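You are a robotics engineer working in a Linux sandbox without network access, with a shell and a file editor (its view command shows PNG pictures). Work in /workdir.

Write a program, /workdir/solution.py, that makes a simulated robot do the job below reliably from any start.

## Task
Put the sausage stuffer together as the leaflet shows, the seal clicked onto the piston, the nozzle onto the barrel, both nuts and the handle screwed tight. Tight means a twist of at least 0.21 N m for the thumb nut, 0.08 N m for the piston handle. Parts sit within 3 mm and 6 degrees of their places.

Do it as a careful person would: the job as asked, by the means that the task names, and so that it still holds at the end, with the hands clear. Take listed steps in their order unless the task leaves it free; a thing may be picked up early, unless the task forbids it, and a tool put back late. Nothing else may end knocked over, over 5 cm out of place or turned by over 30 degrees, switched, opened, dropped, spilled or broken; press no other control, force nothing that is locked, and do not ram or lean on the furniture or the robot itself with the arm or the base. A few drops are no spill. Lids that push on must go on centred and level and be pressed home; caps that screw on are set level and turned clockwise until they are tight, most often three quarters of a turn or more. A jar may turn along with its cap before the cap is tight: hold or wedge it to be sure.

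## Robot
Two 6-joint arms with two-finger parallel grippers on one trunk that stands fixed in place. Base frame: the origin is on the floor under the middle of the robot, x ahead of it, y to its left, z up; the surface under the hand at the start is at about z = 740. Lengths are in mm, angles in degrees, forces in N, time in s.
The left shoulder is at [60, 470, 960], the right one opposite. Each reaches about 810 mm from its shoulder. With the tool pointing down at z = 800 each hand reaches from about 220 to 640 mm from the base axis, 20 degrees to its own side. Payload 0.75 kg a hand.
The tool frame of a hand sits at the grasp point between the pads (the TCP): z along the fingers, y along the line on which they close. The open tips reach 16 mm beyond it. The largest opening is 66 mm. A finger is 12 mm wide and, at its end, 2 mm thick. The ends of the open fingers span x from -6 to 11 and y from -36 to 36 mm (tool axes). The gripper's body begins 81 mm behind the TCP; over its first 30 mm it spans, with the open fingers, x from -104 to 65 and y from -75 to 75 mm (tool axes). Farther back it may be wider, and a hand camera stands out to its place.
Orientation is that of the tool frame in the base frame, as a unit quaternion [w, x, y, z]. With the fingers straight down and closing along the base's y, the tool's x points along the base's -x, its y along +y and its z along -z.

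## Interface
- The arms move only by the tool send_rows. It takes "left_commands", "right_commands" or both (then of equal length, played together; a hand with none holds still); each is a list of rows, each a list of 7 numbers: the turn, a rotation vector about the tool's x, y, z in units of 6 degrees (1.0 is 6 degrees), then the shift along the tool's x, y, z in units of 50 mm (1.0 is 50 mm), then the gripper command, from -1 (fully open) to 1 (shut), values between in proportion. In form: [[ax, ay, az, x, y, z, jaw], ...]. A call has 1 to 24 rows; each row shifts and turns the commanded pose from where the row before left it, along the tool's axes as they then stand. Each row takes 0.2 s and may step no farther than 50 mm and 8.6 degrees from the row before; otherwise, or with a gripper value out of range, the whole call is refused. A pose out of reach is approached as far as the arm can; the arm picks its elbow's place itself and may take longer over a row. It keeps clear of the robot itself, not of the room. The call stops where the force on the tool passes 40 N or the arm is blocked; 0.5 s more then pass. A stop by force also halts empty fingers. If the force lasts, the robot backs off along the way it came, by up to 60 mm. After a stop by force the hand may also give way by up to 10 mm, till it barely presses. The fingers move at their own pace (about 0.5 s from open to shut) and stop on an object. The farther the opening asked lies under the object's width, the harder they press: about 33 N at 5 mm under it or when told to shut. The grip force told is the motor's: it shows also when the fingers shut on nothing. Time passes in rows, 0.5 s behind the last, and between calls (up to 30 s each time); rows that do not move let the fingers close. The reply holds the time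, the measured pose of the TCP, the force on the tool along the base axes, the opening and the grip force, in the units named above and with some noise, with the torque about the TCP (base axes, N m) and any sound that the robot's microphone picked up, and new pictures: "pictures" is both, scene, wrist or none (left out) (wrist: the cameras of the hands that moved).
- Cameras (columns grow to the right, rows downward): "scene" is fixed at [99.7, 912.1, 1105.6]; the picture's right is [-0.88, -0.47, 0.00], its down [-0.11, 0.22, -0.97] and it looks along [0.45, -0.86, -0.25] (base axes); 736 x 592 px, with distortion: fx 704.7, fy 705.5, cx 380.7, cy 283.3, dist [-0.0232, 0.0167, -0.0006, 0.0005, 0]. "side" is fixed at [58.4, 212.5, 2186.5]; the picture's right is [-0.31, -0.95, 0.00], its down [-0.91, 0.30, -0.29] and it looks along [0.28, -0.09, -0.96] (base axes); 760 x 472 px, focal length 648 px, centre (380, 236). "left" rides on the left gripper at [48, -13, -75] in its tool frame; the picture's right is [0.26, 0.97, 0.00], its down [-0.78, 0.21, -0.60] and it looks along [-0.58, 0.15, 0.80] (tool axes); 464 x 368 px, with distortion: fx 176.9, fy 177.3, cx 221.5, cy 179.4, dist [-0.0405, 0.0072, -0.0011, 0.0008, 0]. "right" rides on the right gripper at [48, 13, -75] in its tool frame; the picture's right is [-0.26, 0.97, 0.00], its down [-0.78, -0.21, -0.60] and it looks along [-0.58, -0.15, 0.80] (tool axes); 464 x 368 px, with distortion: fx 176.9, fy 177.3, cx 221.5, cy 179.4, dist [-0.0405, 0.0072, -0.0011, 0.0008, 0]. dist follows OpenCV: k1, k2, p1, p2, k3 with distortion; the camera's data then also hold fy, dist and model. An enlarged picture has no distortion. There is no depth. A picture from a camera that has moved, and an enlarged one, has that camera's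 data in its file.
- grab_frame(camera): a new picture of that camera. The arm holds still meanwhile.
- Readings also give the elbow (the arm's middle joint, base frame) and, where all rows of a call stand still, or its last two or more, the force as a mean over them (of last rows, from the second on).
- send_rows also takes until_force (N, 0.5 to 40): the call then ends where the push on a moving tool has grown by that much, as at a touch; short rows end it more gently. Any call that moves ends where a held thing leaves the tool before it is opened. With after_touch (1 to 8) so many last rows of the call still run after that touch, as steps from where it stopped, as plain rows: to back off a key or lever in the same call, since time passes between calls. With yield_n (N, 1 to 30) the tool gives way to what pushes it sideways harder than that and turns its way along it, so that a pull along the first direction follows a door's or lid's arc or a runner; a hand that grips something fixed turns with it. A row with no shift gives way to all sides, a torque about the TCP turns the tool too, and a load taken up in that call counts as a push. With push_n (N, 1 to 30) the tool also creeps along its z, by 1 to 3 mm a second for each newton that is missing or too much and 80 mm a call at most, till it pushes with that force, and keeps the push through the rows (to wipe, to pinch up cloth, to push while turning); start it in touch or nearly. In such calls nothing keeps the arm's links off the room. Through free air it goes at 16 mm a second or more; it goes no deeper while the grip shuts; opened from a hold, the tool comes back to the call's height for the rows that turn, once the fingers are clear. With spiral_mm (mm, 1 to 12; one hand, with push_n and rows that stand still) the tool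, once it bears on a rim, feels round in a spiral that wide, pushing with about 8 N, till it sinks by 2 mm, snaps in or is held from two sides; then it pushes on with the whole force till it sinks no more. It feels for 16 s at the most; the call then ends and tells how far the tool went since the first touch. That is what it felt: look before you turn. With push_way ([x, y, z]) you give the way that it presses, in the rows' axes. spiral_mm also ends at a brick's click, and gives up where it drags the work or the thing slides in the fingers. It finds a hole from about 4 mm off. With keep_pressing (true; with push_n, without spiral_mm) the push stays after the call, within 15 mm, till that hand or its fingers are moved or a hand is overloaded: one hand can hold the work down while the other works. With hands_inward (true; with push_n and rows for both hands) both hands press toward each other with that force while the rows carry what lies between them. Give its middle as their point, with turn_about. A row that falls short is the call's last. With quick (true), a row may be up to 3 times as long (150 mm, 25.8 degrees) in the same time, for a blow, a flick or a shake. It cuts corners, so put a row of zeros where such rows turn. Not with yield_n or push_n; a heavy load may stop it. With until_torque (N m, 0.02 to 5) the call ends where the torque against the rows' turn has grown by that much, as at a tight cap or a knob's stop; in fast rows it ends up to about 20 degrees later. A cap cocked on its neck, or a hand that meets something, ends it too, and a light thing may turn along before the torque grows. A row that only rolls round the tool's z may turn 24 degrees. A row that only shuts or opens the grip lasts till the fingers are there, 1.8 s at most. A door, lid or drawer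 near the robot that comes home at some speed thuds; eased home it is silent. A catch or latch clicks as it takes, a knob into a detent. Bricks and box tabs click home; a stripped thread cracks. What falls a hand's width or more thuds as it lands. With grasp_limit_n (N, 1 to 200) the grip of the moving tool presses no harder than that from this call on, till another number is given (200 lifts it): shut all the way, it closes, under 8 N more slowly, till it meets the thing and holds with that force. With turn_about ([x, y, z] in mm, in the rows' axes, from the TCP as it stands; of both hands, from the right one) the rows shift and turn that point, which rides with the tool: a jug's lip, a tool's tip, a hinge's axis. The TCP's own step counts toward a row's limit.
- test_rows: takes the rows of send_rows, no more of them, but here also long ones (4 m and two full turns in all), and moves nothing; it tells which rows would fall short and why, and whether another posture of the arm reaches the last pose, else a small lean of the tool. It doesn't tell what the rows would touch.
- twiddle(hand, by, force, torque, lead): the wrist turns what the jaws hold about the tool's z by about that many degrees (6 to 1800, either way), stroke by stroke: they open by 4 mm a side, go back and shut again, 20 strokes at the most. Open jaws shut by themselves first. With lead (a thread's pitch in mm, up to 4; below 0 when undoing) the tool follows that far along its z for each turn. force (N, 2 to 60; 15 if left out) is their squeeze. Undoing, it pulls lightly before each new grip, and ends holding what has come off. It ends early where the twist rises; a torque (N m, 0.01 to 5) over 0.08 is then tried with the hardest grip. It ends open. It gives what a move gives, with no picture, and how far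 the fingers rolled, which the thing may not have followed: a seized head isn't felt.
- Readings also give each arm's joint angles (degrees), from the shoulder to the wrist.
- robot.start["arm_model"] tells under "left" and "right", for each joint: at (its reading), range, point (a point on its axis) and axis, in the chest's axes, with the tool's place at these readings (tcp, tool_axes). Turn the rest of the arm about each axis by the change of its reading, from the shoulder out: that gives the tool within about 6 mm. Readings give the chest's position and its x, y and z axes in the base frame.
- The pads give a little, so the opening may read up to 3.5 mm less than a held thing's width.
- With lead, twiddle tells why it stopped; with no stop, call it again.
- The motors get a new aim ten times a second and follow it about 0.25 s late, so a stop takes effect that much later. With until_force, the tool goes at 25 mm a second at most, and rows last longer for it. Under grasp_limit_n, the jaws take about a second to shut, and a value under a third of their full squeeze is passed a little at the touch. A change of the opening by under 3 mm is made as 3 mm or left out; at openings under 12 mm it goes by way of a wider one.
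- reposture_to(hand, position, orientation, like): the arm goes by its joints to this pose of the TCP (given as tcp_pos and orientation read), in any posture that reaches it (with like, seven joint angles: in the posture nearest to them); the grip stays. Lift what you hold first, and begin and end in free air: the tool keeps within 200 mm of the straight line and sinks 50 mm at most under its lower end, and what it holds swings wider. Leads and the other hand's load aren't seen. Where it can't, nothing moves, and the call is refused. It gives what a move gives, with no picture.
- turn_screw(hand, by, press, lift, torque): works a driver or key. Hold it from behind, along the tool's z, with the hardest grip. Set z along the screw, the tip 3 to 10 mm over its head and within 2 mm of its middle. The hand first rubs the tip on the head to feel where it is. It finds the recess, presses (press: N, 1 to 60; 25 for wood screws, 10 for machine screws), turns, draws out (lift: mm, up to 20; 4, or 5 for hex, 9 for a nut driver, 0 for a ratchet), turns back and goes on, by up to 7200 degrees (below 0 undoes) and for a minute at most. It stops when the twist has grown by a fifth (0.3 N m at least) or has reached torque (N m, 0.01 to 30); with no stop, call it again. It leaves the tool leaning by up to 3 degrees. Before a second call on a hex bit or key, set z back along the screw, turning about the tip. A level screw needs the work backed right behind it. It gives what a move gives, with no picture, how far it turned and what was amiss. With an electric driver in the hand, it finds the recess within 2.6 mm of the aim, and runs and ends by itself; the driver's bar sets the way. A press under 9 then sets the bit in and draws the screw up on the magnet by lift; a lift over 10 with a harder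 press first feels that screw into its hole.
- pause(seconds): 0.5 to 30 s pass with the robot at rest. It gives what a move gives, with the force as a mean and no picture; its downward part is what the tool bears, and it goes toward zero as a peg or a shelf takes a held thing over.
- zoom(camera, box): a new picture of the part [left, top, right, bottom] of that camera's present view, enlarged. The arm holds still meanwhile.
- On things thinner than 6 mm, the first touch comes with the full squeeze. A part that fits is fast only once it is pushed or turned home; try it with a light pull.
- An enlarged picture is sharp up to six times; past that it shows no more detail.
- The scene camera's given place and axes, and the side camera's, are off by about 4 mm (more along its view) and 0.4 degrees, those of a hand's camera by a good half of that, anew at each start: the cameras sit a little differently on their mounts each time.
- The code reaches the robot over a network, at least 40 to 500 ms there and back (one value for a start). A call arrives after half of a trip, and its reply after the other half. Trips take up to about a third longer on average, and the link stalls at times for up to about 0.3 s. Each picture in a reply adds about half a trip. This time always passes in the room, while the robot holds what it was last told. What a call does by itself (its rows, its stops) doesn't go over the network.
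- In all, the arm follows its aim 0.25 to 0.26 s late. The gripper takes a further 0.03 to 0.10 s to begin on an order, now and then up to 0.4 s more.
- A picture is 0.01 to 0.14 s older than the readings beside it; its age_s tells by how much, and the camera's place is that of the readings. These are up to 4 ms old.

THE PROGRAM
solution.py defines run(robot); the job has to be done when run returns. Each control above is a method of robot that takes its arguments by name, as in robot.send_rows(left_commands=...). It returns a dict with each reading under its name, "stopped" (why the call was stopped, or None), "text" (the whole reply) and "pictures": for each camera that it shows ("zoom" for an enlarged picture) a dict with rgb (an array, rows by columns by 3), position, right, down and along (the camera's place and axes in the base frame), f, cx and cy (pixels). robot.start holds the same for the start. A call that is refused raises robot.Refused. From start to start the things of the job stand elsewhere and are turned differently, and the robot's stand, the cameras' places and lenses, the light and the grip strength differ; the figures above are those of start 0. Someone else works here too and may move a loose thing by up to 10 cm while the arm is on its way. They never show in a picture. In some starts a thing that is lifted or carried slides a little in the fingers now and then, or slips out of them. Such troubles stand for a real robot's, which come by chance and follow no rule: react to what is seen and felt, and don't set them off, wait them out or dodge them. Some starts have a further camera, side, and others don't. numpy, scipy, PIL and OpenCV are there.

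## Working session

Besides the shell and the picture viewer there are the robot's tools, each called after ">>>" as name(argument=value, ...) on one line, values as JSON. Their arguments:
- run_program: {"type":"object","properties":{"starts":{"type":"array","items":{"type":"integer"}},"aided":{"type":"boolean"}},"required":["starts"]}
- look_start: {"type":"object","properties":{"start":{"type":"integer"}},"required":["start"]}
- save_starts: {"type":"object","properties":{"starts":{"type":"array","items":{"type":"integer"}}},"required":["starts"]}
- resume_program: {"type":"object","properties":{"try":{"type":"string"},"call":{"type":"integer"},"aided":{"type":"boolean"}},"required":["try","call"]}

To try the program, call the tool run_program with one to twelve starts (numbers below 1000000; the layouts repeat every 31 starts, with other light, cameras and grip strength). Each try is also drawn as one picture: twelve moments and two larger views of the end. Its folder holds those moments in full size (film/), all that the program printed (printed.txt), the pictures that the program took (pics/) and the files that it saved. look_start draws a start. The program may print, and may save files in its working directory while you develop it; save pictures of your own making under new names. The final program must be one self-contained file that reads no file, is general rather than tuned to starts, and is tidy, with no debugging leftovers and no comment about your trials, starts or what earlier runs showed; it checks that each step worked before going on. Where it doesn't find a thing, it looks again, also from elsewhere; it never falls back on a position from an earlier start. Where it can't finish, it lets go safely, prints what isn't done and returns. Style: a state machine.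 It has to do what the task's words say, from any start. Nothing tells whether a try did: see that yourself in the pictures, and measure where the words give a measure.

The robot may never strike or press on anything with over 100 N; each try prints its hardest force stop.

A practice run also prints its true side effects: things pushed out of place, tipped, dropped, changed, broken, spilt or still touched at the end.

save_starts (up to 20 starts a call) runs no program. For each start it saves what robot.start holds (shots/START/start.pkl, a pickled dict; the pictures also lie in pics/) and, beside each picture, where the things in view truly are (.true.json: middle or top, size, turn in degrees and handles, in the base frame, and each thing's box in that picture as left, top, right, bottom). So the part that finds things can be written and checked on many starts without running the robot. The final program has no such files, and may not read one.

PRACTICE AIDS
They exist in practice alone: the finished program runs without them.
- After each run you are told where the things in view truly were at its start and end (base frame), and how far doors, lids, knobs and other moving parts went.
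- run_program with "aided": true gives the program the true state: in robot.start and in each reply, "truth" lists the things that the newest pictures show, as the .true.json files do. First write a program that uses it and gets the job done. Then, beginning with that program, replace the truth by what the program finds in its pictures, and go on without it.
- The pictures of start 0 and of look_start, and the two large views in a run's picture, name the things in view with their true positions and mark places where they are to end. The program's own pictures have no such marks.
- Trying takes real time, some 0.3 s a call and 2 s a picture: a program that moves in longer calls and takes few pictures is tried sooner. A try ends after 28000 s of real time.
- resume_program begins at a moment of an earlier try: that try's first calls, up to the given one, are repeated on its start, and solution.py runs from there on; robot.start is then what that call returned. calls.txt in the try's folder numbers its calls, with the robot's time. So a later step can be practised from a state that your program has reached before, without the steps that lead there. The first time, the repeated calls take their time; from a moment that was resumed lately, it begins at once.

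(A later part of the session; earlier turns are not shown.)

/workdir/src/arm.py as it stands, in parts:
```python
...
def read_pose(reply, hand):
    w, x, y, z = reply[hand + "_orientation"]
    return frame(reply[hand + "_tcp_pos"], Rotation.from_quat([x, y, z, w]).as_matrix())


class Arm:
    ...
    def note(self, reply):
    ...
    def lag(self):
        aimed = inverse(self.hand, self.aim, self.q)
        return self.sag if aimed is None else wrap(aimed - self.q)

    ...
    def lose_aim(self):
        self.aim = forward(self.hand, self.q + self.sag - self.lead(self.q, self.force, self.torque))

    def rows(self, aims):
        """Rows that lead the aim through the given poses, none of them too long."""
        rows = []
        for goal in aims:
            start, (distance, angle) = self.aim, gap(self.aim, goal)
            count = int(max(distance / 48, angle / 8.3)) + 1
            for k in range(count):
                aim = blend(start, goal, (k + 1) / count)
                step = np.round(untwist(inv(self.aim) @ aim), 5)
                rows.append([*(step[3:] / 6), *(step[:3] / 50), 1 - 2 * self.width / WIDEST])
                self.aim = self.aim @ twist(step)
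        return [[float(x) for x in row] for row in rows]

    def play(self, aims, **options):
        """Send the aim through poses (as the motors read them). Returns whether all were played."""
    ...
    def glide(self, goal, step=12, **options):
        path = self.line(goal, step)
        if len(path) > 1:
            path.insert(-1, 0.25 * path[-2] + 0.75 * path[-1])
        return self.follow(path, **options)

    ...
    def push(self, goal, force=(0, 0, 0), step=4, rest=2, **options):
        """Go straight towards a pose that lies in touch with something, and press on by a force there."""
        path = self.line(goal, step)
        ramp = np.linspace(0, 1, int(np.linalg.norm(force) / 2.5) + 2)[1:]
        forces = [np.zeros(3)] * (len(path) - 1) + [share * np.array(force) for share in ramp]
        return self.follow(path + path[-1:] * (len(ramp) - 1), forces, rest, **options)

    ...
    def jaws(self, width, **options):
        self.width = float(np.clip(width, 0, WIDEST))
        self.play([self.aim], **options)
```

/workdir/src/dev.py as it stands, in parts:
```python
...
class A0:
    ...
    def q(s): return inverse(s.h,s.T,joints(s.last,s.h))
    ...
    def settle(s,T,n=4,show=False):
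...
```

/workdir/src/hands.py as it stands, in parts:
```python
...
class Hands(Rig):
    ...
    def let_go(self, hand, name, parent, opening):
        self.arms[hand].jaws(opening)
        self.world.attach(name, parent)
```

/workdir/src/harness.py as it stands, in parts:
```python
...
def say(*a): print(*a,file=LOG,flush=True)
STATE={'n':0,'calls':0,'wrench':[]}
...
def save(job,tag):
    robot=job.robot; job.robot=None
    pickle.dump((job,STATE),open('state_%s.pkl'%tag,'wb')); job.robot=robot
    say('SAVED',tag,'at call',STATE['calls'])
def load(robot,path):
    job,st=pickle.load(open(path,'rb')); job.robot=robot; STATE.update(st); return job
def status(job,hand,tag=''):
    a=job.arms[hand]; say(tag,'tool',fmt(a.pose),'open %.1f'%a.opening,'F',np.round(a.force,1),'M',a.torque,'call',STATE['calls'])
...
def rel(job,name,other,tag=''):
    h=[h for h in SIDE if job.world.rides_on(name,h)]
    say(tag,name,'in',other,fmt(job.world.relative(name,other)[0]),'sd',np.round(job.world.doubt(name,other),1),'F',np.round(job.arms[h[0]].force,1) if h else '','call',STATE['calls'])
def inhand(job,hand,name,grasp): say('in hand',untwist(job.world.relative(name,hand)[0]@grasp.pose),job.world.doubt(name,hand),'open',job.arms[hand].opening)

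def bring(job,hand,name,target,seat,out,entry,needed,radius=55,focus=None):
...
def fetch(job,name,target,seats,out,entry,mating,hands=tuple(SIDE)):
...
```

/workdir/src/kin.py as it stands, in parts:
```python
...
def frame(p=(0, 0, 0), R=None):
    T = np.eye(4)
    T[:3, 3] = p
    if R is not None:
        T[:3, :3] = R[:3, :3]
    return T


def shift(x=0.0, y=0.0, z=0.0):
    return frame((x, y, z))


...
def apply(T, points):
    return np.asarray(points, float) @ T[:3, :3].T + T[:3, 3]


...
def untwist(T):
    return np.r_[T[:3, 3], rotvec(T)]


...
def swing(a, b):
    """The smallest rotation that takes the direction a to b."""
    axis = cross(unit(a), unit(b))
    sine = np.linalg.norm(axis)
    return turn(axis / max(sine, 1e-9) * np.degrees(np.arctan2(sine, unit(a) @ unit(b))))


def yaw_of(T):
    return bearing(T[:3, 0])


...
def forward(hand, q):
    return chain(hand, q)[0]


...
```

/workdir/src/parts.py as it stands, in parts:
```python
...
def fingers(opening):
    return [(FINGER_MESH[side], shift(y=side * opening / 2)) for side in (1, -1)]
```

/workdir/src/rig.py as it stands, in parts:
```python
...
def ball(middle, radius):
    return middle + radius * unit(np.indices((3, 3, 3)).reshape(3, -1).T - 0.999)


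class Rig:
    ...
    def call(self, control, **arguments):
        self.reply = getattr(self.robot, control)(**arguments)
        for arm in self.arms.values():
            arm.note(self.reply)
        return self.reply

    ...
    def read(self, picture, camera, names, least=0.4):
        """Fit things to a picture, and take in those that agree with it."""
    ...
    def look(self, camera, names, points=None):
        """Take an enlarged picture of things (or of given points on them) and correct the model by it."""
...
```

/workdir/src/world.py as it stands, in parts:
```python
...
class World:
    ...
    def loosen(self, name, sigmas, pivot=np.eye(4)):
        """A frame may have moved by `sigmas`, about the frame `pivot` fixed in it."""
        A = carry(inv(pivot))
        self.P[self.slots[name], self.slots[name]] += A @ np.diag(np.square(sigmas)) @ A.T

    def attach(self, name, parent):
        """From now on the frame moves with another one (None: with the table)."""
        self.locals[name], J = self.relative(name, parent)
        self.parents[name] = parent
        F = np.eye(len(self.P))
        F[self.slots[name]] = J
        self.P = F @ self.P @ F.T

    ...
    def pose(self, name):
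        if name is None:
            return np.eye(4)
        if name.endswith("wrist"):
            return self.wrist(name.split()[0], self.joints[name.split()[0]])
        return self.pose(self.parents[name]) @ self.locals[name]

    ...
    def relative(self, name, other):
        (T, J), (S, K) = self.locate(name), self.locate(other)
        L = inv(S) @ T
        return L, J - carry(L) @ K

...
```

>>> resume_program(try="026_start55", call=178)

```text
start 55: the program crashed; ended at 290 s after 0 calls; force stops 0; side effects: sp nut1 is still touched; picture: runs/027_start55/film.png
truly, at the start (base frame, mm): stuffer base middle [362.0, 10.0, 826.0], turned -52.0 degrees; stuffer barrel middle [433.0, 417.0, 799.0], turned -92.0 degrees; stuffer piston middle [427.0, -395.0, 836.0], turned -88.0 degrees; guide bridge middle [325.0, -338.0, 751.0], turned -88.0 degrees; sausage nozzle middle [307.0, 287.0, 764.0], turned -92.0 degrees; piston seal middle [423.0, -275.0, 750.0], turned -88.0 degrees; thumb nut middle [315.0, 447.0, 754.0], turned 81.0 degrees; thumb nut middle [410.0, -148.0, 750.0], turned 138.0 degrees; piston handle middle [227.0, -392.0, 759.0], turned -105.0 degrees; parts tray middle [340.0, -338.0, 745.0], turned -88.0 degrees; parts tray middle [368.0, 359.0, 752.0], turned -92.0 degrees; oregano shaker middle [595.0, -251.0, 786.0], turned -90.0 degrees; fennel shaker middle [595.0, -327.0, 786.0], turned -90.0 degrees; checked napkin middle [661.0, -49.0, 764.0], its own corners [[566.0, -63.0, 741.0], [617.0, 34.0, 740.0], [700.0, 21.0, 741.0], [688.0, -180.0, 743.0]], 24% lying open
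truly, at the end (base frame, mm): stuffer base middle [362.0, 10.0, 826.0], turned -52.0 degrees; stuffer barrel middle [349.0, 0.0, 814.0], turned -52.0 degrees; stuffer piston middle [362.0, 10.0, 855.0], turned -96.0 degrees; guide bridge middle [362.0, 10.0, 897.0], turned 129.0 degrees; sausage nozzle middle [307.0, 287.0, 764.0], turned -92.0 degrees; piston seal middle [362.0, 10.0, 777.0], turned -67.0 degrees; thumb nut middle [315.0, 447.0, 754.0], turned 81.0 degrees; thumb nut middle [408.0, -48.0, 937.0], turned 89.0 degrees; piston handle middle [227.0, -392.0, 759.0], turned -105.0 degrees; checked napkin middle [661.0, -49.0, 764.0], its own corners [[566.0, -63.0, 741.0], [617.0, 34.0, 740.0], [700.0, 21.0, 741.0], [688.0, -180.0, 743.0]], 24% lying open; oregano shaker middle [595.0, -251.0, 786.0], turned -90.0 degrees; parts tray middle [368.0, 359.0, 752.0], turned -92.0 degrees; parts tray middle [340.0, -338.0, 745.0], turned -88.0 degrees; fennel shaker middle [595.0, -327.0, 786.0], turned -90.0 degrees; parts tray middle [595.0, -365.0, 745.0], turned -90.0 degrees; parmesan shaker middle [595.0, -403.0, 786.0], turned -90.0 degrees
Traceback (most recent call last):
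  File "solution.py", line 10, in run
    hand,a,grasp,seat=fetch(job,name,'base',[shift(0,y,164)@rz(r) for r in range(0,360,20)],UP,8,['base','bridge'])
                      ~~~~~^^^^^^^^^^^^^^^^^^^^^^^^^^^^^^^^^^^^^^^^^^^^^^^^^^^^^^^^^^^^^^^^^^^^^^^^^^^^^^^^^^^^^^^^
  File "/workdir/src/harness.py", line 86, in fetch
    hand,grasp,way=job.choose(name,[[B@frame(x*out)@s for x in (0,entry+16)] for s in seats],hands,mating=mating)
    ^^^^^^^^^^^^^^
TypeError: cannot unpack non-iterable NoneType object
```

```bash
cd /workdir; cat runs/027_start55/log.txt | grep -v '^left\|^right_j\|^chest\|^right_el'| cut -c1-420
```

```text
clock: 289.8
```

```bash
cd /workdir; cat > solution.py <<'E'
import sys; sys.path.insert(0,'/workdir/src')
from harness import *
def run(robot):
    job=load(robot,'/workdir/runs/026_start55/state_nutheld.pkl'); W=job.world; STATE['calls']=178
    for a in job.arms.values(): a.note(robot.start)
    hand='right'; a=job.arms['right']; a.lose_aim(); a.aim=forward(hand,a.q+a.sag); name='right nut'
    say(robot.start['text'][:1300])
    # reset the command by a harmless stop-free trick: assume aim = measured + sag
    y=min((75,-75),key=lambda y:apply(W.pose('base'),(0,y,0))[1])
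    seat=shift(0,y,164)@rz(yaw_of(W.relative(name,'base')[0]))
    tool,d=bring(job,hand,name,'base',seat,UP,8,(.3,.3,.6,1,1,99),30)
    save(job,'nuthover')
    for z in (8,6,4):
        a.push(tool(z),step=6); rel(job,name,'base','push %d'%z)
    save(job,'nuton')
    for k in range(3):
        r=job.call('twiddle',hand=hand,by=720,force=15,torque=0.3,lead=1.25); say(r['text'][:900]); status(job,hand,'twiddled'); a.aim=read_pose(r,hand); 
        W.put(name,shift(0,y,167),(.5,.5,3,2,2,20),'base')
        job.look(hand,[name],ball(apply(W.pose('base'),(0,y,172)),30)); job.look('scene',[name],ball(apply(W.pose('base'),(0,y,172)),30)); rel(job,name,'base')
E
```

```text
(no output)
```

>>> resume_program(try="026_start55", call=178)

```text
start 55: the program ran to its end; ended at 531 s after 20 calls; force stops 0; side effects: none; picture: runs/028_start55/film.png
truly, at the start (base frame, mm): stuffer base middle [362.0, 10.0, 826.0], turned -52.0 degrees; stuffer barrel middle [433.0, 417.0, 799.0], turned -92.0 degrees; stuffer piston middle [427.0, -395.0, 836.0], turned -88.0 degrees; guide bridge middle [325.0, -338.0, 751.0], turned -88.0 degrees; sausage nozzle middle [307.0, 287.0, 764.0], turned -92.0 degrees; piston seal middle [423.0, -275.0, 750.0], turned -88.0 degrees; thumb nut middle [315.0, 447.0, 754.0], turned 81.0 degrees; thumb nut middle [410.0, -148.0, 750.0], turned 138.0 degrees; piston handle middle [227.0, -392.0, 759.0], turned -105.0 degrees; parts tray middle [340.0, -338.0, 745.0], turned -88.0 degrees; parts tray middle [368.0, 359.0, 752.0], turned -92.0 degrees; oregano shaker middle [595.0, -251.0, 786.0], turned -90.0 degrees; fennel shaker middle [595.0, -327.0, 786.0], turned -90.0 degrees; checked napkin middle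 [661.0, -49.0, 764.0], its own corners [[566.0, -63.0, 741.0], [617.0, 34.0, 740.0], [700.0, 21.0, 741.0], [688.0, -180.0, 743.0]], 24% lying open
truly, at the end (base frame, mm): stuffer base middle [362.0, 10.0, 826.0], turned -52.0 degrees; stuffer barrel middle [349.0, 0.0, 814.0], turned -52.0 degrees; stuffer piston middle [362.0, 10.0, 855.0], turned -96.0 degrees; guide bridge middle [362.0, 10.0, 897.0], turned 128.0 degrees; sausage nozzle middle [307.0, 287.0, 764.0], turned -92.0 degrees; piston seal middle [362.0, 10.0, 777.0], turned -67.0 degrees; thumb nut middle [315.0, 447.0, 754.0], turned 81.0 degrees; thumb nut middle [408.0, -49.0, 918.0], turned 61.0 degrees; piston handle middle [227.0, -392.0, 759.0], turned -105.0 degrees; checked napkin middle [661.0, -49.0, 764.0], its own corners [[566.0, -63.0, 741.0], [617.0, 34.0, 740.0], [700.0, 21.0, 741.0], [688.0, -180.0, 743.0]], 24% lying open; oregano shaker middle [595.0, -251.0, 786.0], turned -90.0 degrees; parts tray middle [340.0, -338.0, 745.0], turned -88.0 degrees; fennel shaker middle [595.0, -327.0, 786.0], turned -90.0 degrees; parts tray middle [595.0, -365.0, 745.0], turned -90.0 degrees; parmesan shaker middle [595.0, -403.0, 786.0], turned -90.0 degrees; parts tray middle [368.0, 359.0, 752.0], turned -92.0 degrees
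```

```bash
cd /workdir; cat runs/028_start55/log.txt | grep -v '^left\|^right_j\|^chest\|^right_el'| cut -c1-420
```

```text
clock: 289.8
right_tcp_pos: [412.8, -46.7, 942.4]
right_orientation: [0.038, -0.002, 0.998, -0.05]
right_contact_force: [-1.6, -3.2, -0.2]
right_ft_torque: [0.01, 0.02, 0.07]
right_opening: 30.7
right_gripper_force: 32.0
right joints allow a turn about the tool's z of: [120.0, -220.0]
  pic 52 scene f=3840: base 1.06 n127 s0.4 [-0.6 -0.4 -0.5  0.   0.  -0. ]; right nut 0.75 n89 s2.2 [-0.1  2.  -0.   0.1 -0.   0. ]
  pic 53 left f=982: base 0.62 n66 s0.6 [ 0.9 -0.   0.6  0.  -0.  -0.1]; right nut 0.68 n198 s0.9 [ 0.3 -0.1  0.3  0.1  0.  -0.1]
 right nut in base (-0.8 74.4 182.6 | yaw -100.1 tilt 0.2) sd [0.3 0.3 0.3 0.2 0.2 0.2] F [0.9 1.3 0.4] call 184
  pic 54 left f=1019: base 0.61 n51 s1.1 [ 1.  -0.5  1.4  0.  -0.   0. ]; right nut 0.71 n189 s1.6 [-0.5 -0.2  0.1  0.1  0.  -0.1]
 right nut in base (0.1 74.6 174.5 | yaw -100.1 tilt 0.2) sd [0.2 0.3 0.3 0.2 0.2 0.2] F [3.3 3.5 0.1] call 186
settled right nut in base (0.1 74.6 174.5 | yaw -100.1 tilt 0.2) sd [0.2 0.3 0.3 0.2 0.2 0.2] F [3.3 3.5 0.1] call 186
SAVED nuthover at call 186
push 8 right nut in base (-0.8 75.5 174.4 | yaw -100.1 tilt 0.2) sd [0.3 0.3 0.3 0.2 0.2 0.2] F [1.6 2.2 0.6] call 187
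push 6 right nut in base (0.3 75.3 171.6 | yaw -100.0 tilt 0.2) sd [0.3 0.3 0.3 0.2 0.2 0.2] F [1.4 1.4 0.7] call 188
push 4 right nut in base (0.3 75.3 171.7 | yaw -99.9 tilt 0.1) sd [0.3 0.3 0.3 0.2 0.2 0.2] F [-0.3  0.4  5.6] call 189
SAVED nuton at call 189
  call 190 twiddle None fingers rolled: 282.0 / strokes: 5
clock: 378.1
right_tcp_pos: [417.7, -52.3, 925.4]
right_orientation: [0.056, 0.881, 0.469, -0.002]
right_contact_force: [-0.1, -0.3, -0.8]
right_mean force: [-0.37, -0.13, -0.48]
right_ft_torque: [-0.04, -0.02, 0.01]
right_opening: 65.9
right_gripper_force: 0.1
fingers rolled: 282.0
strokes: 5
twiddled tool (415.1 -52.0 930.7 | yaw 54.3 tilt 178.1) open 65.9 F [-0.4 -0.1 -0.5] M [-0.04 -0.02  0.01] call 190
  pic 55 right f=446: right nut 0.87 n174 s2.1 [  1.1   0.5   3.9  -0.2   0.  -14.3]
  pic 56 scene f=3840: right nut 0.74 n159 s0.7 [ 1.   0.9  0.3  0.1 -0.  -0.1]
 right nut in base (0.6 75.2 170.6 | yaw -14.4 tilt 0.2) sd [0.3 0.3 0.3 0.3 0.3 0.4] F  call 192
  call 193 twiddle None fingers rolled: 520.0 / strokes: 4
clock: 463.2
right_tcp_pos: [412.9, -47.5, 916.5]
right_orientation: [0.052, 0.855, 0.517, 0.002]
right_contact_force: [2.4, 3.6, 0.2]
right_mean force: [2.25, 3.0, 0.32]
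right_ft_torque: [-0.01, 0.06, 0.07]
right_opening: 65.6
right_gripper_force: 0.0
fingers rolled: 520.0
strokes: 4
twiddled tool (410.2 -46.6 922.0 | yaw 60.3 tilt 178.4) open 65.6 F [2.2 3.  0.3] M [-0.01  0.06  0.07] call 193
  pic 57 right f=418: right nut 0.72 n174 s1.7 [ 0.9  0.4  1.8  0.   0.2 -8.1]
  pic 58 scene f=3840: right nut 0.77 n159 s0.6 [ 1.3  1.   0.4  0.  -0.1 -0.1]
 right nut in base (0.6 75.2 168.8 | yaw -8.1 tilt 0.1) sd [0.3 0.2 0.3 0.3 0.3 0.4] F  call 195
  call 196 twiddle None fingers rolled: 304.0 / strokes: 3
clock: 530.4
right_tcp_pos: [413.0, -48.3, 917.4]
right_orientation: [0.044, 0.741, 0.67, -0.007]
right_contact_force: [0.2, 1.2, -0.6]
right_mean force: [1.31, 1.65, 0.29]
right_ft_torque: [-0.01, 0.02, 0.03]
right_opening: 65.9
right_gripper_force: 0.0
fingers rolled: 304.0
strokes: 3
twiddled tool (410.2 -47.0 923.2 | yaw 82.1 tilt 177.7) open 65.9 F [1.3 1.6 0.3] M [-0.01  0.02  0.03] call 196
  pic 59 right f=437: right nut 0.68 n181 s0.9 [ 0.3  0.4  0.8  0.1  0.2 -7.2]
  pic 60 scene f=3840: right nut 0.80 n159 s0.9 [ 1.8  1.3  0.7 -0.  -0.1 -0. ]
 right nut in base (0.3 75.1 167.6 | yaw -7.2 tilt 0.1) sd [0.2 0.2 0.2 0.3 0.3 0.4] F  call 198
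```

```bash
cd /workdir; python - <<'E'
s=open('src/arm.py').read()
s=s.replace("""            count = int(max(distance / 48, angle / 8.3)) + 1
""","""            rolling = distance < 0.01 and start[:3, 2] @ goal[:3, 2] > 1 - 1e-9
            count = int(max(distance / 48, angle / (23.9 if rolling else 8.3))) + 1
""")
s=s.replace("""                step = np.round(untwist(inv(self.aim) @ aim), 5)
""","""                step = np.round(untwist(inv(self.aim) @ aim), 5)
                step[:5] *= not rolling
""")
s+='''
    def roll(self, angle, step=23.0, **options):
        """Turn the last joint alone: clockwise, seen from behind the fingers."""
        count = int(abs(angle) / step) + 1
        return self.play([self.aim @ rz(angle * (k + 1) / count) for k in range(count)], **options)
'''
open('src/arm.py','w').write(s)
E
cat > solution.py <<'E'
import sys; sys.path.insert(0,'/workdir/src')
from harness import *
def run(robot):
    job=load(robot,'/workdir/runs/028_start55/state_nuton.pkl'); W=job.world
    hand='right'; a=job.arms['right']; name='right nut'; y=75
    s=-SIDE[hand]; near=ball(apply(W.pose('base'),(0,y,172)),30)
    def st(tag): say(tag,'q5 %.1f'%a.q[5],'lag %.2f'%a.lag[5],'pos',np.round(apply(inv(W.pose('base')),a.pose[:3,3]),1),'F',a.force,'M',a.torque,'grip',job.reply['right_gripper_force'],a.opening,'t',job.reply['clock'])
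    st('start')
    a.jaws(0,grasp_limit_n=12); st('grip')
    for k in range(12):
        done=a.roll(150-s*a.q[5],until_torque=.15); st('fwd %s'%done)
        if not done: break
        a.jaws(42); a.roll(-300); 
        if k%2==0:
            W.put(name,shift(0,y,170.5-k*1.04),(.5,.5,1.5,1,1,20),'base'); job.look(hand,[name],near); rel(job,name,'base')
        a.play([shift(z=-1.04)@a.aim]); a.jaws(0); st('grip')
    save(job,'seated')
    a.jaws(42); a.roll(-60-s*a.q[5]); W.put(name,shift(0,y,164),(.5,.5,1.5,1,1,20),'base'); job.look(hand,[name],near); rel(job,name,'base')
    a.jaws(0,grasp_limit_n=200); a.jaws(0); st('hard')
    for k in range(14):
        a.roll(3); st('step')
    a.roll(-3); st('back'); a.roll(-3); st('back'); a.roll(-3); st('back'); a.roll(-3); st('back')
E
```

```text
(no output)
```

>>> resume_program(try="028_start55", call=189)

```text
start 55: the program ran to its end; ended at 386 s after 47 calls; force stops 0; side effects: sp nut1 is still touched; picture: runs/029_start55/film.png
truly, at the start (base frame, mm): stuffer base middle [362.0, 10.0, 826.0], turned -52.0 degrees; stuffer barrel middle [433.0, 417.0, 799.0], turned -92.0 degrees; stuffer piston middle [427.0, -395.0, 836.0], turned -88.0 degrees; guide bridge middle [325.0, -338.0, 751.0], turned -88.0 degrees; sausage nozzle middle [307.0, 287.0, 764.0], turned -92.0 degrees; piston seal middle [423.0, -275.0, 750.0], turned -88.0 degrees; thumb nut middle [315.0, 447.0, 754.0], turned 81.0 degrees; thumb nut middle [410.0, -148.0, 750.0], turned 138.0 degrees; piston handle middle [227.0, -392.0, 759.0], turned -105.0 degrees; parts tray middle [340.0, -338.0, 745.0], turned -88.0 degrees; parts tray middle [368.0, 359.0, 752.0], turned -92.0 degrees; oregano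 shaker middle [595.0, -251.0, 786.0], turned -90.0 degrees; fennel shaker middle [595.0, -327.0, 786.0], turned -90.0 degrees; checked napkin middle [661.0, -49.0, 764.0], its own corners [[566.0, -63.0, 741.0], [617.0, 34.0, 740.0], [700.0, 21.0, 741.0], [688.0, -180.0, 743.0]], 24% lying open
truly, at the end (base frame, mm): stuffer base middle [362.0, 10.0, 826.0], turned -52.0 degrees; stuffer barrel middle [349.0, 0.0, 814.0], turned -52.0 degrees; stuffer piston middle [363.0, 10.0, 855.0], turned -96.0 degrees; guide bridge middle [362.0, 10.0, 897.0], turned 129.0 degrees; sausage nozzle middle [307.0, 287.0, 764.0], turned -92.0 degrees; piston seal middle [363.0, 10.0, 777.0], turned -67.0 degrees; thumb nut middle [315.0, 447.0, 754.0], turned 81.0 degrees; thumb nut middle [408.0, -49.0, 918.0], turned -159.0 degrees; piston handle middle [227.0, -392.0, 759.0], turned -105.0 degrees; oregano shaker middle [595.0, -251.0, 786.0], turned -90.0 degrees; checked napkin middle [661.0, -49.0, 764.0], its own corners [[566.0, -63.0, 741.0], [617.0, 34.0, 740.0], [700.0, 21.0, 741.0], [688.0, -180.0, 743.0]], 24% lying open; parts tray middle [340.0, -338.0, 745.0], turned -88.0 degrees; fennel shaker middle [595.0, -327.0, 786.0], turned -90.0 degrees; parts tray middle [595.0, -365.0, 745.0], turned -90.0 degrees; parmesan shaker middle [595.0, -403.0, 786.0], turned -90.0 degrees; parts tray middle [368.0, 359.0, 752.0], turned -92.0 degrees
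```

```bash
cd /workdir; cat runs/029_start55/log.txt | cut -c1-260
```

```text
start q5 51.8 lag -0.43 pos [  0.8  74.9 191.7] F [-0.33  0.43  5.62] M [-0.18 -0.05 -0.06] grip 32.0 30.7 t 310.5
grip q5 51.7 lag -0.42 pos [  0.5  74.9 191.5] F [-0.23  1.31  7.95] M [-0.05  0.04 -0.07] grip 13.9 31.4 t 312.0
fwd True q5 149.2 lag 0.37 pos [  0.4  75.3 191.4] F [-4.9 -3.6  2.4] M [ 0.05 -0.07  0.08] grip 14.4 31.4 t 313.8
  pic 55 right f=455: right nut 0.77 n200 s1.9 [  1.    0.6   1.3  -0.    0.2 -15.4]
 right nut in base (0.4 75.3 171.7 | yaw -15.4 tilt 0.2) sd [0.4 0.4 0.7 0.4 0.4 0.4] F  call 194
grip q5 -149.8 lag -0.56 pos [ -2.   75.9 186.2] F [0.41 1.42 1.45] M [-0.01 -0.03 -0.06] grip 9.3 29.8 t 322.0
fwd True q5 149.3 lag 0.18 pos [ -1.1  74.2 184.7] F [-2.5 -0.9 -0.8] M [ 0.07 -0.01  0.04] grip 9.5 29.1 t 325.8
grip q5 -150.1 lag -0.43 pos [  0.1  75.3 183.3] F [-0.56  0.37  1.2 ] M [-0.02 -0.06 -0.07] grip 9.6 28.5 t 333.8
fwd True q5 149.2 lag 0.41 pos [ -0.3  74.9 182.9] F [-1.7 -0.8 -0.9] M [ 0.11 -0.11  0.12] grip 9.9 25.0 t 338.5
  pic 56 right f=450: right nut 0.70 n186 s1.6 [ 0.7  0.5  1.5  0.2  0.4 12.2]
 right nut in base (0.3 75.1 169.7 | yaw 12.2 tilt 0.5) sd [0.4 0.4 0.7 0.4 0.4 0.5] F  call 205
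grip q5 -150.0 lag -0.39 pos [ -1.5  75.6 182.8] F [1.   1.52 2.2 ] M [-0.03  0.   -0.04] grip 9.8 25.3 t 347.1
fwd True q5 148.9 lag 0.70 pos [ -0.9  74.4 183. ] F [-2.3 -2.5  1. ] M [ 0.18 -0.1   0.08] grip 10.7 25.3 t 352.2
grip q5 -149.6 lag -0.75 pos [ -8.6  80.9 184.7] F [7.57 7.54 0.36] M [ 0.12 -0.16 -0.08] grip 9.5 23.7 t 360.9
  call 213 send_rows stopped in row 6 (right hand): the torque grew by the amount asked; the commanded pose is now the measured one stopped in row 6 (right hand): the torque grew by the amount asked; the commanded pose is now the measured one
fwd False q5 -70.6 lag 0.00 pos [  3.6  94.6 180.4] F [-3.2 -2.5 -0.4] M [ 0.02 -0.08  0.02] grip 4.4 17.6 t 362.7
SAVED seated at call 213
  pic 57 right f=499: right nut 0.82 n185 s2.5 [-0.1  0.   4.1  0.2  0.3 13.3]
 right nut in base (-0.0 74.9 167.2 | yaw 13.3 tilt 0.3) sd [0.4 0.4 0.7 0.3 0.4 0.4] F  call 216
hard q5 -60.3 lag 0.45 pos [  4.7  95.8 181.9] F [-5.98 -7.11  3.42] M [ 0.22 -0.08  0.23] grip 31.4 13.8 t 367.4
step q5 -57.9 lag 1.01 pos [  6.1  95.5 181.7] F [ -8.8 -10.5  -0.1] M [ 0.11 -0.21  0.26] grip 31.7 13.8 t 368.6
step q5 -54.9 lag 1.05 pos [  7.1  95.8 181.7] F [ -8.1 -10.7   4.6] M [0.1  0.01 0.27] grip 31.9 13.4 t 369.6
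  call 221 send_rows stopped in row 1 (right hand): the held thing left the tool; the commanded pose is now the measured one stopped in row 1 (right hand): the held thing left the tool; the commanded pose is now the measured one
step q5 -51.4 lag 0.00 pos [  1.6 102.5 182.5] F [-1.1 -1.7 -0.9] M [ 0.05 -0.03  0.01] grip 25.2 0.0 t 371.1
step q5 -49.1 lag 0.66 pos [  1.5 102.9 182.4] F [0.4 0.7 2.4] M [0.01 0.04 0.09] grip 24.5 0.0 t 372.1
step q5 -46.0 lag 0.56 pos [  1.5 103.7 182.3] F [1.1 0.2 1.8] M [0.02 0.05 0.06] grip 25.4 0.0 t 373.0
step q5 -43.2 lag 0.80 pos [  1.7 104.1 182.2] F [0.8 0.1 2.4] M [0.02 0.06 0.08] grip 24.8 0.0 t 374.0
step q5 -40.1 lag 0.67 pos [  2.2 103.8 183.1] F [-0.3 -2.4  0.3] M [ 0.06 -0.01  0.03] grip 25.2 0.0 t 374.9
step q5 -37.0 lag 0.63 pos [  2.3 104.  183.2] F [-1.7 -2.3 -0.2] M [ 0.01 -0.02  0.1 ] grip 25.2 0.0 t 375.9
step q5 -34.1 lag 0.66 pos [  2.3 104.3 183.2] F [ 0.7 -1.   3. ] M [0.03 0.03 0.1 ] grip 24.8 0.0 t 376.9
step q5 -30.9 lag 0.50 pos [  2.  104.7 183. ] F [-0.5 -2.3  2.2] M [ 0.   -0.05  0.06] grip 24.7 0.0 t 377.8
step q5 -27.8 lag 0.36 pos [  1.8 104.8 182.9] F [-0.7 -2.2  1.8] M [0.05 0.   0.07] grip 25.4 0.0 t 378.8
step q5 -24.9 lag 0.50 pos [  1.9 104.9 182.9] F [-0.1 -1.8  1. ] M [0.04 0.04 0.07] grip 24.9 0.0 t 379.8
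step q5 -21.8 lag 0.42 pos [  1.9 105.  182.9] F [-0.7  0.1  0.9] M [ 0.   -0.04  0.06] grip 25.2 0.0 t 380.7
step q5 -18.9 lag 0.48 pos [  0.7 104.7 182.9] F [2.  2.2 0.9] M [-0.03  0.02  0.03] grip 25.1 0.0 t 381.7
back q5 -21.2 lag -0.22 pos [  2.2 104.8 182.8] F [-1.  -1.9 -0.4] M [-0.04  0.01 -0.07] grip 25.4 0.0 t 382.7
back q5 -24.0 lag -0.35 pos [  1.3 104.7 182.8] F [1.1 0.8 1.1] M [0.04 0.01 0.02] grip 25.5 0.0 t 383.7
back q5 -26.9 lag -0.48 pos [  2.3 105.  183. ] F [-1.9 -2.4 -1.4] M [ 0.01 -0.03 -0.03] grip 25.5 0.0 t 384.6
back q5 -29.9 lag -0.53 pos [  0.8 105.  182.8] F [ 1.6  0.8 -0.4] M [-0.03 -0.02 -0.06] grip 24.9 0.0 t 385.6
```

```bash
cd /workdir; cat > solution.py <<'E'
import sys; sys.path.insert(0,'/workdir/src')
from harness import *
def run(robot):
    job=load(robot,'/workdir/runs/028_start55/state_nuton.pkl'); W=job.world
    hand='right'; a=job.arms['right']; name='right nut'; y=75
    s=-SIDE[hand]; near=ball(apply(W.pose('base'),(0,y,172)),30)
    def st(tag): say(tag,'q5 %.1f'%a.q[5],'lag %.2f'%a.lag[5],'pos',np.round(apply(inv(W.pose('base')),a.pose[:3,3]),1),'F',a.force,'M',a.torque,'grip',job.reply['right_gripper_force'],a.opening,'t',job.reply['clock'])
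    def centre(z):
        p=apply(W.pose('base'),(0,y,z+22)); goal=frame(p,swing(a.pose[:3,2],-UP)@a.pose[:3,:3]); a.settle(goal,1.2)
    st('start')
    a.jaws(0,grasp_limit_n=15); st('grip'); z=171.7
    for k in range(12):
        q5=a.q[5]; done=a.roll(150-s*a.q[5],until_torque=.15); st('fwd %s'%done); z-=abs(a.q[5]-q5)/360*1.25
        if not done: break
        a.jaws(44); a.roll(-300); centre(z)
        if k%3==0:
            W.put(name,shift(0,y,z),(.5,.5,1,1,1,20),'base'); job.look(hand,[name],near); rel(job,name,'base','z %.1f'%z)
        a.jaws(0); st('grip')
    save(job,'seated')
    a.jaws(44); a.roll(-60-s*a.q[5]); centre(z); W.put(name,shift(0,y,164),(.5,.5,1.5,1,1,20),'base'); job.look(hand,[name],near); job.look('scene',[name],near); rel(job,name,'base')
    a.jaws(0,grasp_limit_n=200); a.jaws(0); st('hard')
    for k in range(12):
        a.roll(2); st('step')
    for k in range(6):
        a.roll(-2); st('back')
E
```

```text
(no output)
```

>>> resume_program(try="028_start55", call=189)

```text
start 55: the program ran to its end; ended at 444 s after 82 calls; force stops 0; side effects: sp nut1 is still touched; picture: runs/030_start55/film.png
truly, at the start (base frame, mm): stuffer base middle [362.0, 10.0, 826.0], turned -52.0 degrees; stuffer barrel middle [433.0, 417.0, 799.0], turned -92.0 degrees; stuffer piston middle [427.0, -395.0, 836.0], turned -88.0 degrees; guide bridge middle [325.0, -338.0, 751.0], turned -88.0 degrees; sausage nozzle middle [307.0, 287.0, 764.0], turned -92.0 degrees; piston seal middle [423.0, -275.0, 750.0], turned -88.0 degrees; thumb nut middle [315.0, 447.0, 754.0], turned 81.0 degrees; thumb nut middle [410.0, -148.0, 750.0], turned 138.0 degrees; piston handle middle [227.0, -392.0, 759.0], turned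 -105.0 degrees; parts tray middle [340.0, -338.0, 745.0], turned -88.0 degrees; parts tray middle [368.0, 359.0, 752.0], turned -92.0 degrees; oregano shaker middle [595.0, -251.0, 786.0], turned -90.0 degrees; fennel shaker middle [595.0, -327.0, 786.0], turned -90.0 degrees; checked napkin middle [661.0, -49.0, 764.0], its own corners [[566.0, -63.0, 741.0], [617.0, 34.0, 740.0], [700.0, 21.0, 741.0], [688.0, -180.0, 743.0]], 24% lying open
truly, at the end (base frame, mm): stuffer base middle [361.0, 9.0, 826.0], turned -53.0 degrees; stuffer barrel middle [348.0, -1.0, 814.0], turned -53.0 degrees; stuffer piston middle [362.0, 9.0, 855.0], turned -97.0 degrees; guide bridge middle [362.0, 9.0, 897.0], turned 128.0 degrees; sausage nozzle middle [307.0, 287.0, 764.0], turned -92.0 degrees; piston seal middle [362.0, 9.0, 777.0], turned -68.0 degrees; thumb nut middle [315.0, 447.0, 754.0], turned 81.0 degrees; thumb nut middle [407.0, -51.0, 914.0], turned 63.0 degrees; piston handle middle [227.0, -392.0, 759.0], turned -105.0 degrees; checked napkin middle [661.0, -49.0, 764.0], its own corners [[566.0, -63.0, 741.0], [617.0, 34.0, 740.0], [700.0, 21.0, 741.0], [688.0, -180.0, 743.0]], 24% lying open; oregano shaker middle [595.0, -251.0, 786.0], turned -90.0 degrees; parts tray middle [340.0, -338.0, 745.0], turned -88.0 degrees; fennel shaker middle [595.0, -327.0, 786.0], turned -90.0 degrees; parts tray middle [595.0, -365.0, 745.0], turned -90.0 degrees; parmesan shaker middle [595.0, -403.0, 786.0], turned -90.0 degrees; parts tray middle [368.0, 359.0, 752.0], turned -92.0 degrees
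```

```bash
cd /workdir; cat runs/030_start55/log.txt | cut -c1-200
```

```text
start q5 51.8 lag -0.43 pos [  0.8  74.9 191.7] F [-0.33  0.43  5.62] M [-0.18 -0.05 -0.06] grip 32.0 30.7 t 310.5
grip q5 51.8 lag -0.43 pos [  0.5  74.9 191.5] F [-0.21  1.37  7.98] M [-0.06  0.04 -0.07] grip 16.8 31.0 t 312.0
fwd True q5 149.1 lag 0.43 pos [  0.4  75.3 191.5] F [-5.  -3.6  2.3] M [ 0.05 -0.11  0.08] grip 17.3 31.0 t 313.8
  pic 55 right f=479: right nut 0.95 n188 s1.7 [  1.1   0.2   0.2  -0.1   0.1 -15.5]
z 171.4 right nut in base (0.4 75.2 171.7 | yaw -15.5 tilt 0.3) sd [0.4 0.4 0.6 0.4 0.3 0.4] F  call 198
grip q5 -148.9 lag -0.18 pos [ -0.8  75.7 194.7] F [ 0.64  0.71 -0.87] M [ 0.04 -0.08  0.06] grip 15.4 31.4 t 325.4
fwd True q5 149.1 lag 0.75 pos [ -0.5  75.  194.3] F [ 1.   0.8 -3.5] M [ 0.03 -0.06  0.07] grip 15.2 31.4 t 328.8
grip q5 -149.7 lag -0.23 pos [ -0.4  75.4 193.3] F [ 2.39  3.09 -0.15] M [ 0.01  0.   -0.01] grip 15.8 31.0 t 337.6
fwd True q5 149.6 lag 0.19 pos [ -0.2  74.5 192.5] F [2.8 4.6 0.5] M [ 0.01 -0.01  0.05] grip 15.3 31.0 t 341.4
grip q5 -149.6 lag 0.03 pos [ -1.9  76.4 191.1] F [-0.23 -1.34  0.29] M [ 0.06 -0.02 -0.01] grip 14.0 30.1 t 350.2
fwd True q5 149.3 lag 0.76 pos [ -3.2  71.7 189.5] F [3.5 4.4 0.3] M [0.1  0.   0.07] grip 15.5 27.2 t 354.6
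  pic 56 right f=476: right nut 0.86 n184 s1.4 [ 0.9  0.4  0.2  0.2  0.1 14.3]
z 168.3 right nut in base (0.4 75.1 168.5 | yaw 14.3 tilt 0.2) sd [0.4 0.4 0.6 0.4 0.4 0.4] F  call 218
grip q5 -149.0 lag -0.44 pos [ -0.7  75.1 190.8] F [-0.53  0.    0.47] M [0.02 0.1  0.01] grip 14.6 27.5 t 365.4
fwd True q5 149.1 lag 0.46 pos [ -0.4  74.7 190. ] F [-0.9  1.  -0.3] M [0.1  0.2  0.08] grip 13.9 27.2 t 369.0
grip q5 -149.0 lag -0.22 pos [  1.1  74.9 189.1] F [1.99 2.83 0.04] M [-0.11  0.06  0.04] grip 15.7 27.2 t 377.8
fwd True q5 149.1 lag 0.68 pos [  1.6  75.8 188.4] F [-0.6 -1.3 -0.3] M [-0.14 -0.19  0.08] grip 15.1 27.2 t 381.4
grip q5 -149.3 lag 0.06 pos [ -0.3  75.7 188.2] F [-1.86 -3.41  0.34] M [0.   0.01 0.06] grip 15.0 27.5 t 389.3
fwd True q5 149.6 lag 0.44 pos [ -0.2  74.5 187.3] F [-1.3 -2.   1.6] M [-0.05  0.13  0.05] grip 15.6 27.2 t 392.9
  pic 57 right f=454: right nut 0.82 n179 s1.7 [ 1.   0.5  0.5  0.4  0.4 13.5]
z 165.1 right nut in base (0.5 75.1 165.6 | yaw 13.5 tilt 0.6) sd [0.4 0.4 0.6 0.4 0.4 0.4] F  call 236
grip q5 -149.4 lag -0.21 pos [  1.3  74.6 186.9] F [2.44 2.93 0.  ] M [ 0.1  -0.09  0.04] grip 16.2 27.2 t 402.4
fwd True q5 149.1 lag 0.71 pos [  2.9  76.2 186.2] F [0.6 0.1 0.5] M [-0.13  0.13  0.18] grip 15.6 27.2 t 406.0
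grip q5 -149.8 lag -0.11 pos [ -1.3  77.1 186.1] F [-1.96 -2.4   0.86] M [-0.22  0.03  0.04] grip 15.7 27.2 t 414.1
  call 243 send_rows stopped in row 2 (right hand): the torque grew by the amount asked; the commanded pose is now the measured one stopped in row 2 (right hand): the torque grew by the amount asked; 
fwd False q5 -144.7 lag 0.00 pos [ -2.   78.4 186. ] F [0.8 0.7 0.2] M [ 0.04  0.01 -0.3 ] grip 14.2 27.5 t 415.2
SAVED seated at call 243
  pic 58 right f=457: right nut 0.75 n166 s3.2 [2.3 0.8 0.7 0.4 0.2 3.8]
  pic 59 scene f=3840: right nut 0.66 n101 s2.0 [ 0.9  0.2 -1.  -0.2 -0.1 -0. ]
 right nut in base (1.2 75.0 163.2 | yaw 3.8 tilt 0.4) sd [0.3 0.3 0.3 0.3 0.3 0.4] F  call 251
hard q5 -61.0 lag 1.58 pos [  1.   73.9 186.5] F [-0.53  0.67  6.76] M [-0.11  0.21  0.1 ] grip 32.1 30.7 t 425.9
step q5 -59.8 lag 2.39 pos [  1.   73.9 186.6] F [0.5 0.2 5. ] M [-0.16  0.1   0.38] grip 31.7 30.7 t 426.9
step q5 -58.0 lag 2.50 pos [  0.9  73.8 186.6] F [ 0.7 -0.3  3.8] M [-0.12  0.2   0.42] grip 32.2 30.7 t 427.8
step q5 -56.1 lag 2.65 pos [  0.9  73.9 186.6] F [ 0.2 -1.   4. ] M [-0.08  0.1   0.43] grip 32.1 30.7 t 428.8
step q5 -53.6 lag 2.16 pos [  0.7  73.9 186.5] F [0.6 1.3 7.3] M [-0.05  0.21  0.48] grip 32.0 30.7 t 429.7
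step q5 -52.0 lag 2.56 pos [  0.8  73.9 186.5] F [1.4 0.  4.3] M [-0.04 -0.05  0.53] grip 31.9 30.7 t 430.7
step q5 -49.8 lag 2.30 pos [  0.7  73.7 186.5] F [ 1.5 -1.   2.4] M [-0.05  0.03  0.56] grip 31.8 30.7 t 431.7
step q5 -47.9 lag 2.48 pos [  0.6  73.7 186.5] F [-0.5 -1.3  3.6] M [-0.06  0.03  0.5 ] grip 32.6 31.0 t 432.7
step q5 -45.7 lag 2.21 pos [  0.5  73.6 186.5] F [ 0.3 -0.2  4. ] M [-0.08  0.04  0.48] grip 32.2 31.0 t 433.7
step q5 -43.9 lag 2.40 pos [  0.7  73.9 186.6] F [-0.7 -2.9  0.8] M [ 0.07 -0.09  0.43] grip 31.8 31.0 t 434.6
step q5 -41.6 lag 2.11 pos [  0.4  73.7 186.5] F [ 0.9 -0.5  4.1] M [-0.03  0.    0.4 ] grip 32.3 31.0 t 435.6
step q5 -39.7 lag 2.22 pos [  0.4  74.  186.5] F [-1.8 -2.3  1. ] M [ 0.03 -0.03  0.38] grip 32.0 31.0 t 436.6
step q5 -37.7 lag 2.27 pos [  0.3  73.9 186.4] F [0.7 0.2 3.5] M [-0.05 -0.01  0.34] grip 31.7 31.0 t 437.5
back q5 -37.5 lag 0.08 pos [  0.3  73.9 186.4] F [0.  1.6 4.9] M [-0.06  0.2  -0.19] grip 31.9 31.0 t 438.5
back q5 -39.4 lag -0.03 pos [  0.3  73.9 186.4] F [-0.9 -0.2  1.6] M [ 0.03 -0.08 -0.43] grip 31.6 31.0 t 439.5
back q5 -41.2 lag -0.25 pos [  0.5  74.  186.3] F [-1.3  0.7  3.5] M [ 0.07  0.03 -0.42] grip 31.7 31.0 t 440.4
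back q5 -43.6 lag 0.11 pos [  0.7  74.1 186.3] F [-2.4 -0.1  1.5] M [-0.02 -0.08 -0.37] grip 32.0 31.0 t 441.5
back q5 -45.5 lag 0.01 pos [  0.5  73.8 186.2] F [-0.1  2.6  7.3] M [-0.05  0.12 -0.34] grip 31.8 31.0 t 442.5
back q5 -47.4 lag -0.01 pos [  0.6  73.7 186.2] F [-0.7  1.1  3. ] M [ 0.03 -0.01 -0.34] grip 32.5 31.0 t 443.4
```

```bash
cd /workdir; cat > solution.py <<'E'
import sys; sys.path.insert(0,'/workdir/src')
from harness import *
def run(robot):
    t0=time.time()
    job=load(robot,'/workdir/runs/030_start55/state_seated.pkl'); W=job.world
    hand='right'; a=job.arms['right']; name='right nut'; y=75
    s=-SIDE[hand]; near=ball(apply(W.pose('base'),(0,y,172)),30)
    def st(tag): say(tag,'q5 %.1f'%a.q[5],'lag %.2f'%a.lag[5],'pos',np.round(apply(inv(W.pose('base')),a.pose[:3,3]),1),'F',a.force,'M %.2f'%a.torque[2],'grip',job.reply['right_gripper_force'],a.opening,'t',job.reply['clock'],'real',os.popen('date +%T').read().strip())
    def centre(p,tol=1.2):
        goal=frame(p,swing(a.pose[:3,2],-UP)@a.pose[:3,:3]); a.settle(goal,tol)
    def see(z):
        W.put(name,shift(0,y,z),(.5,.5,1,1,1,20),'base'); job.look(hand,[name],near); job.look('scene',[name],near); rel(job,name,'base')
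    st('start'); a.jaws(44); a.roll(120); centre(apply(W.pose('base'),(0,y,186))); see(164)
    a.jaws(0,grasp_limit_n=200); a.jaws(0); st('hard')
    for k in range(10):
        a.roll(2 if k<2 else 6); st('step')
    a.roll(-1); a.jaws(44); see(164); a.glide(shift(z=45)@a.pose)
    save(job,'nut1')
    name='handle'
    hand,a,grasp,seat=fetch(job,name,'piston',[shift(0,0,ROD_TOP)@rz(r) for r in range(0,360,20)],UP,9,['piston'])
    save(job,'handleheld')
    tool,d=bring(job,hand,name,'piston',seat,UP,9,(.3,.3,.6,1,1,99),45)
    inhand(job,hand,name,grasp)
    for z in (8,6,5):
        a.push(tool(z),step=6); rel(job,name,'piston','push %d'%z)
    save(job,'handleon')
    near=ball(apply(W.pose('piston'),(0,0,185)),55); z=184
    a.jaws(0,grasp_limit_n=15); st('grip')
    for k in range(4):
        q5=a.q[5]; done=a.roll(max(90-s*a.q[5],30),until_torque=.15); st('fwd %s'%done); z-=abs(a.q[5]-q5)/360*1.25
        job.let_go(hand,name,'piston',46); p=apply(W.pose('piston'),(0,0,z+25)); centre(p+26*UP,4); a.roll(-180); st('above')
        W.loosen(name,(.5,.5,1,1,1,3)); W.loosen('piston',(.5,.5,.1,.2,.2,20)); job.look(hand,[name],near); job.look('scene',[name,'piston'],near); rel(job,name,'base','z %.1f'%(z+23)); rel(job,'piston','base')
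        centre(p); a.jaws(0); W.attach(name,hand); st('grip')
    save(job,'handle4')
E
```

```text
(no output)
```

>>> resume_program(try="030_start55", call=243)

```text
start 55: the program crashed; ended at 443 s after 27 calls; force stops 0; side effects: none; picture: runs/031_start55/film.png
truly, at the start (base frame, mm): stuffer base middle [362.0, 10.0, 826.0], turned -52.0 degrees; stuffer barrel middle [433.0, 417.0, 799.0], turned -92.0 degrees; stuffer piston middle [427.0, -395.0, 836.0], turned -88.0 degrees; guide bridge middle [325.0, -338.0, 751.0], turned -88.0 degrees; sausage nozzle middle [307.0, 287.0, 764.0], turned -92.0 degrees; piston seal middle [423.0, -275.0, 750.0], turned -88.0 degrees; thumb nut middle [315.0, 447.0, 754.0], turned 81.0 degrees; thumb nut middle [410.0, -148.0, 750.0], turned 138.0 degrees; piston handle middle [227.0, -392.0, 759.0], turned -105.0 degrees; parts tray middle [340.0, -338.0, 745.0], turned -88.0 degrees; parts tray middle [368.0, 359.0, 752.0], turned -92.0 degrees; oregano shaker middle [595.0, -251.0, 786.0], turned -90.0 degrees; fennel shaker middle [595.0, -327.0, 786.0], turned -90.0 degrees; checked napkin middle [661.0, -49.0, 764.0], its own corners [[566.0, -63.0, 741.0], [617.0, 34.0, 740.0], [700.0, 21.0, 741.0], [688.0, -180.0, 743.0]], 24% lying open
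truly, at the end (base frame, mm): stuffer base middle [361.0, 9.0, 826.0], turned -53.0 degrees; stuffer barrel middle [348.0, -1.0, 814.0], turned -53.0 degrees; stuffer piston middle [362.0, 9.0, 855.0], turned -97.0 degrees; guide bridge middle [362.0, 9.0, 897.0], turned 128.0 degrees; sausage nozzle middle [307.0, 287.0, 764.0], turned -92.0 degrees; piston seal middle [362.0, 9.0, 777.0], turned -68.0 degrees; thumb nut middle [315.0, 447.0, 754.0], turned 81.0 degrees; thumb nut middle [407.0, -51.0, 914.0], turned 38.0 degrees; piston handle middle [227.0, -392.0, 759.0], turned -105.0 degrees; checked napkin middle [661.0, -49.0, 764.0], its own corners [[566.0, -63.0, 741.0], [617.0, 34.0, 740.0], [700.0, 21.0, 741.0], [688.0, -180.0, 743.0]], 24% lying open; oregano shaker middle [595.0, -251.0, 786.0], turned -90.0 degrees; parts tray middle [340.0, -338.0, 745.0], turned -88.0 degrees; fennel shaker middle [595.0, -327.0, 786.0], turned -90.0 degrees; parts tray middle [595.0, -365.0, 745.0], turned -90.0 degrees; parmesan shaker middle [595.0, -403.0, 786.0], turned -90.0 degrees; parts tray middle [368.0, 359.0, 752.0], turned -92.0 degrees
Traceback (most recent call last):
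  File "solution.py", line 20, in run
    hand,a,grasp,seat=fetch(job,name,'piston',[shift(0,0,ROD_TOP)@rz(r) for r in range(0,360,20)],UP,9,['piston'])
                      ~~~~~^^^^^^^^^^^^^^^^^^^^^^^^^^^^^^^^^^^^^^^^^^^^^^^^^^^^^^^^^^^^^^^^^^^^^^^^^^^^^^^^^^^^^^^
  File "/workdir/src/harness.py", line 86, in fetch
    hand,grasp,way=job.choose(name,[[B@frame(x*out)@s for x in (0,entry+16)] for s in seats],hands,mating=mating)
    ^^^^^^^^^^^^^^
TypeError: cannot unpack non-iterable NoneType object
```

```bash
cd /workdir; cat runs/031_start55/log.txt | cut -c1-200
```

```text
start q5 -144.7 lag 0.00 pos [ -2.   78.4 186. ] F [0.8 0.7 0.2] M -0.30 grip 14.2 27.5 t 415.2 real 15:07:00
  pic 58 right f=483: right nut 0.74 n198 s3.2 [2.5 0.7 0.2 0.  0.1 3.8]
  pic 59 scene f=3840: right nut 0.84 n134 s1.7 [ 2.3  0.9  0.3  0.  -0.1 -0. ]
 right nut in base (1.2 75.0 163.2 | yaw 3.8 tilt 0.2) sd [0.3 0.2 0.3 0.3 0.3 0.4] F  call 253
hard q5 -26.3 lag 1.19 pos [  0.5  74.4 186.2] F [-2.84 -3.05  0.1 ] M -0.07 grip 32.7 27.5 t 428.2 real 15:07:16
step q5 -24.6 lag 1.46 pos [  0.4  74.6 186.1] F [-3.5 -3.4 -0.5] M 0.00 grip 32.3 27.2 t 429.4 real 15:07:19
step q5 -23.0 lag 1.89 pos [  0.2  74.5 186.1] F [-0.9 -1.9  3.9] M 0.21 grip 32.1 26.9 t 430.4 real 15:07:22
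step q5 -17.5 lag 2.43 pos [ -0.1  74.5 186.2] F [-2.7 -4.1  0.4] M 0.49 grip 32.0 26.9 t 431.3 real 15:07:24
step q5 -11.6 lag 2.47 pos [ -0.2  74.6 186.2] F [-2.4 -3.6 -0.4] M 0.56 grip 32.1 26.9 t 432.3 real 15:07:26
step q5 -6.0 lag 2.85 pos [ -0.1  75.  186.1] F [-1.5 -4.  -0.3] M 0.68 grip 32.1 26.9 t 433.3 real 15:07:28
step q5 -0.4 lag 3.32 pos [ -0.3  75.2 186.1] F [ 0.9 -1.8  2.3] M 0.82 grip 32.3 27.2 t 434.2 real 15:07:30
step q5 5.8 lag 3.11 pos [ -1.   75.4 186.2] F [-0.2 -2.4  0. ] M 0.87 grip 32.1 28.2 t 435.2 real 15:07:32
step q5 11.5 lag 3.36 pos [ -0.8  75.7 186. ] F [ 1.2 -0.9  2.8] M 1.02 grip 32.2 28.5 t 436.1 real 15:07:35
step q5 17.0 lag 3.86 pos [ -0.9  75.9 186.1] F [ 0.3 -4.5  1.3] M 1.18 grip 32.1 28.5 t 437.1 real 15:07:37
step q5 24.0 lag 2.92 pos [ -1.4  76.2 186. ] F [1.4 0.1 4.6] M 0.70 grip 31.9 29.4 t 438.1 real 15:07:39
  pic 60 right f=460: right nut 0.83 n169 s2.8 [ 1.4  0.9  0.2  0.1 -0.  29.8]
  pic 61 scene f=3840: right nut 0.45 n128 s2.2 [ 3.1 -0.3  0.6  0.   0.1  0. ]
 right nut in base (1.1 75.0 163.1 | yaw 29.8 tilt 0.2) sd [0.4 0.2 0.3 0.3 0.3 0.4] F  call 269
SAVED nut1 at call 270
```

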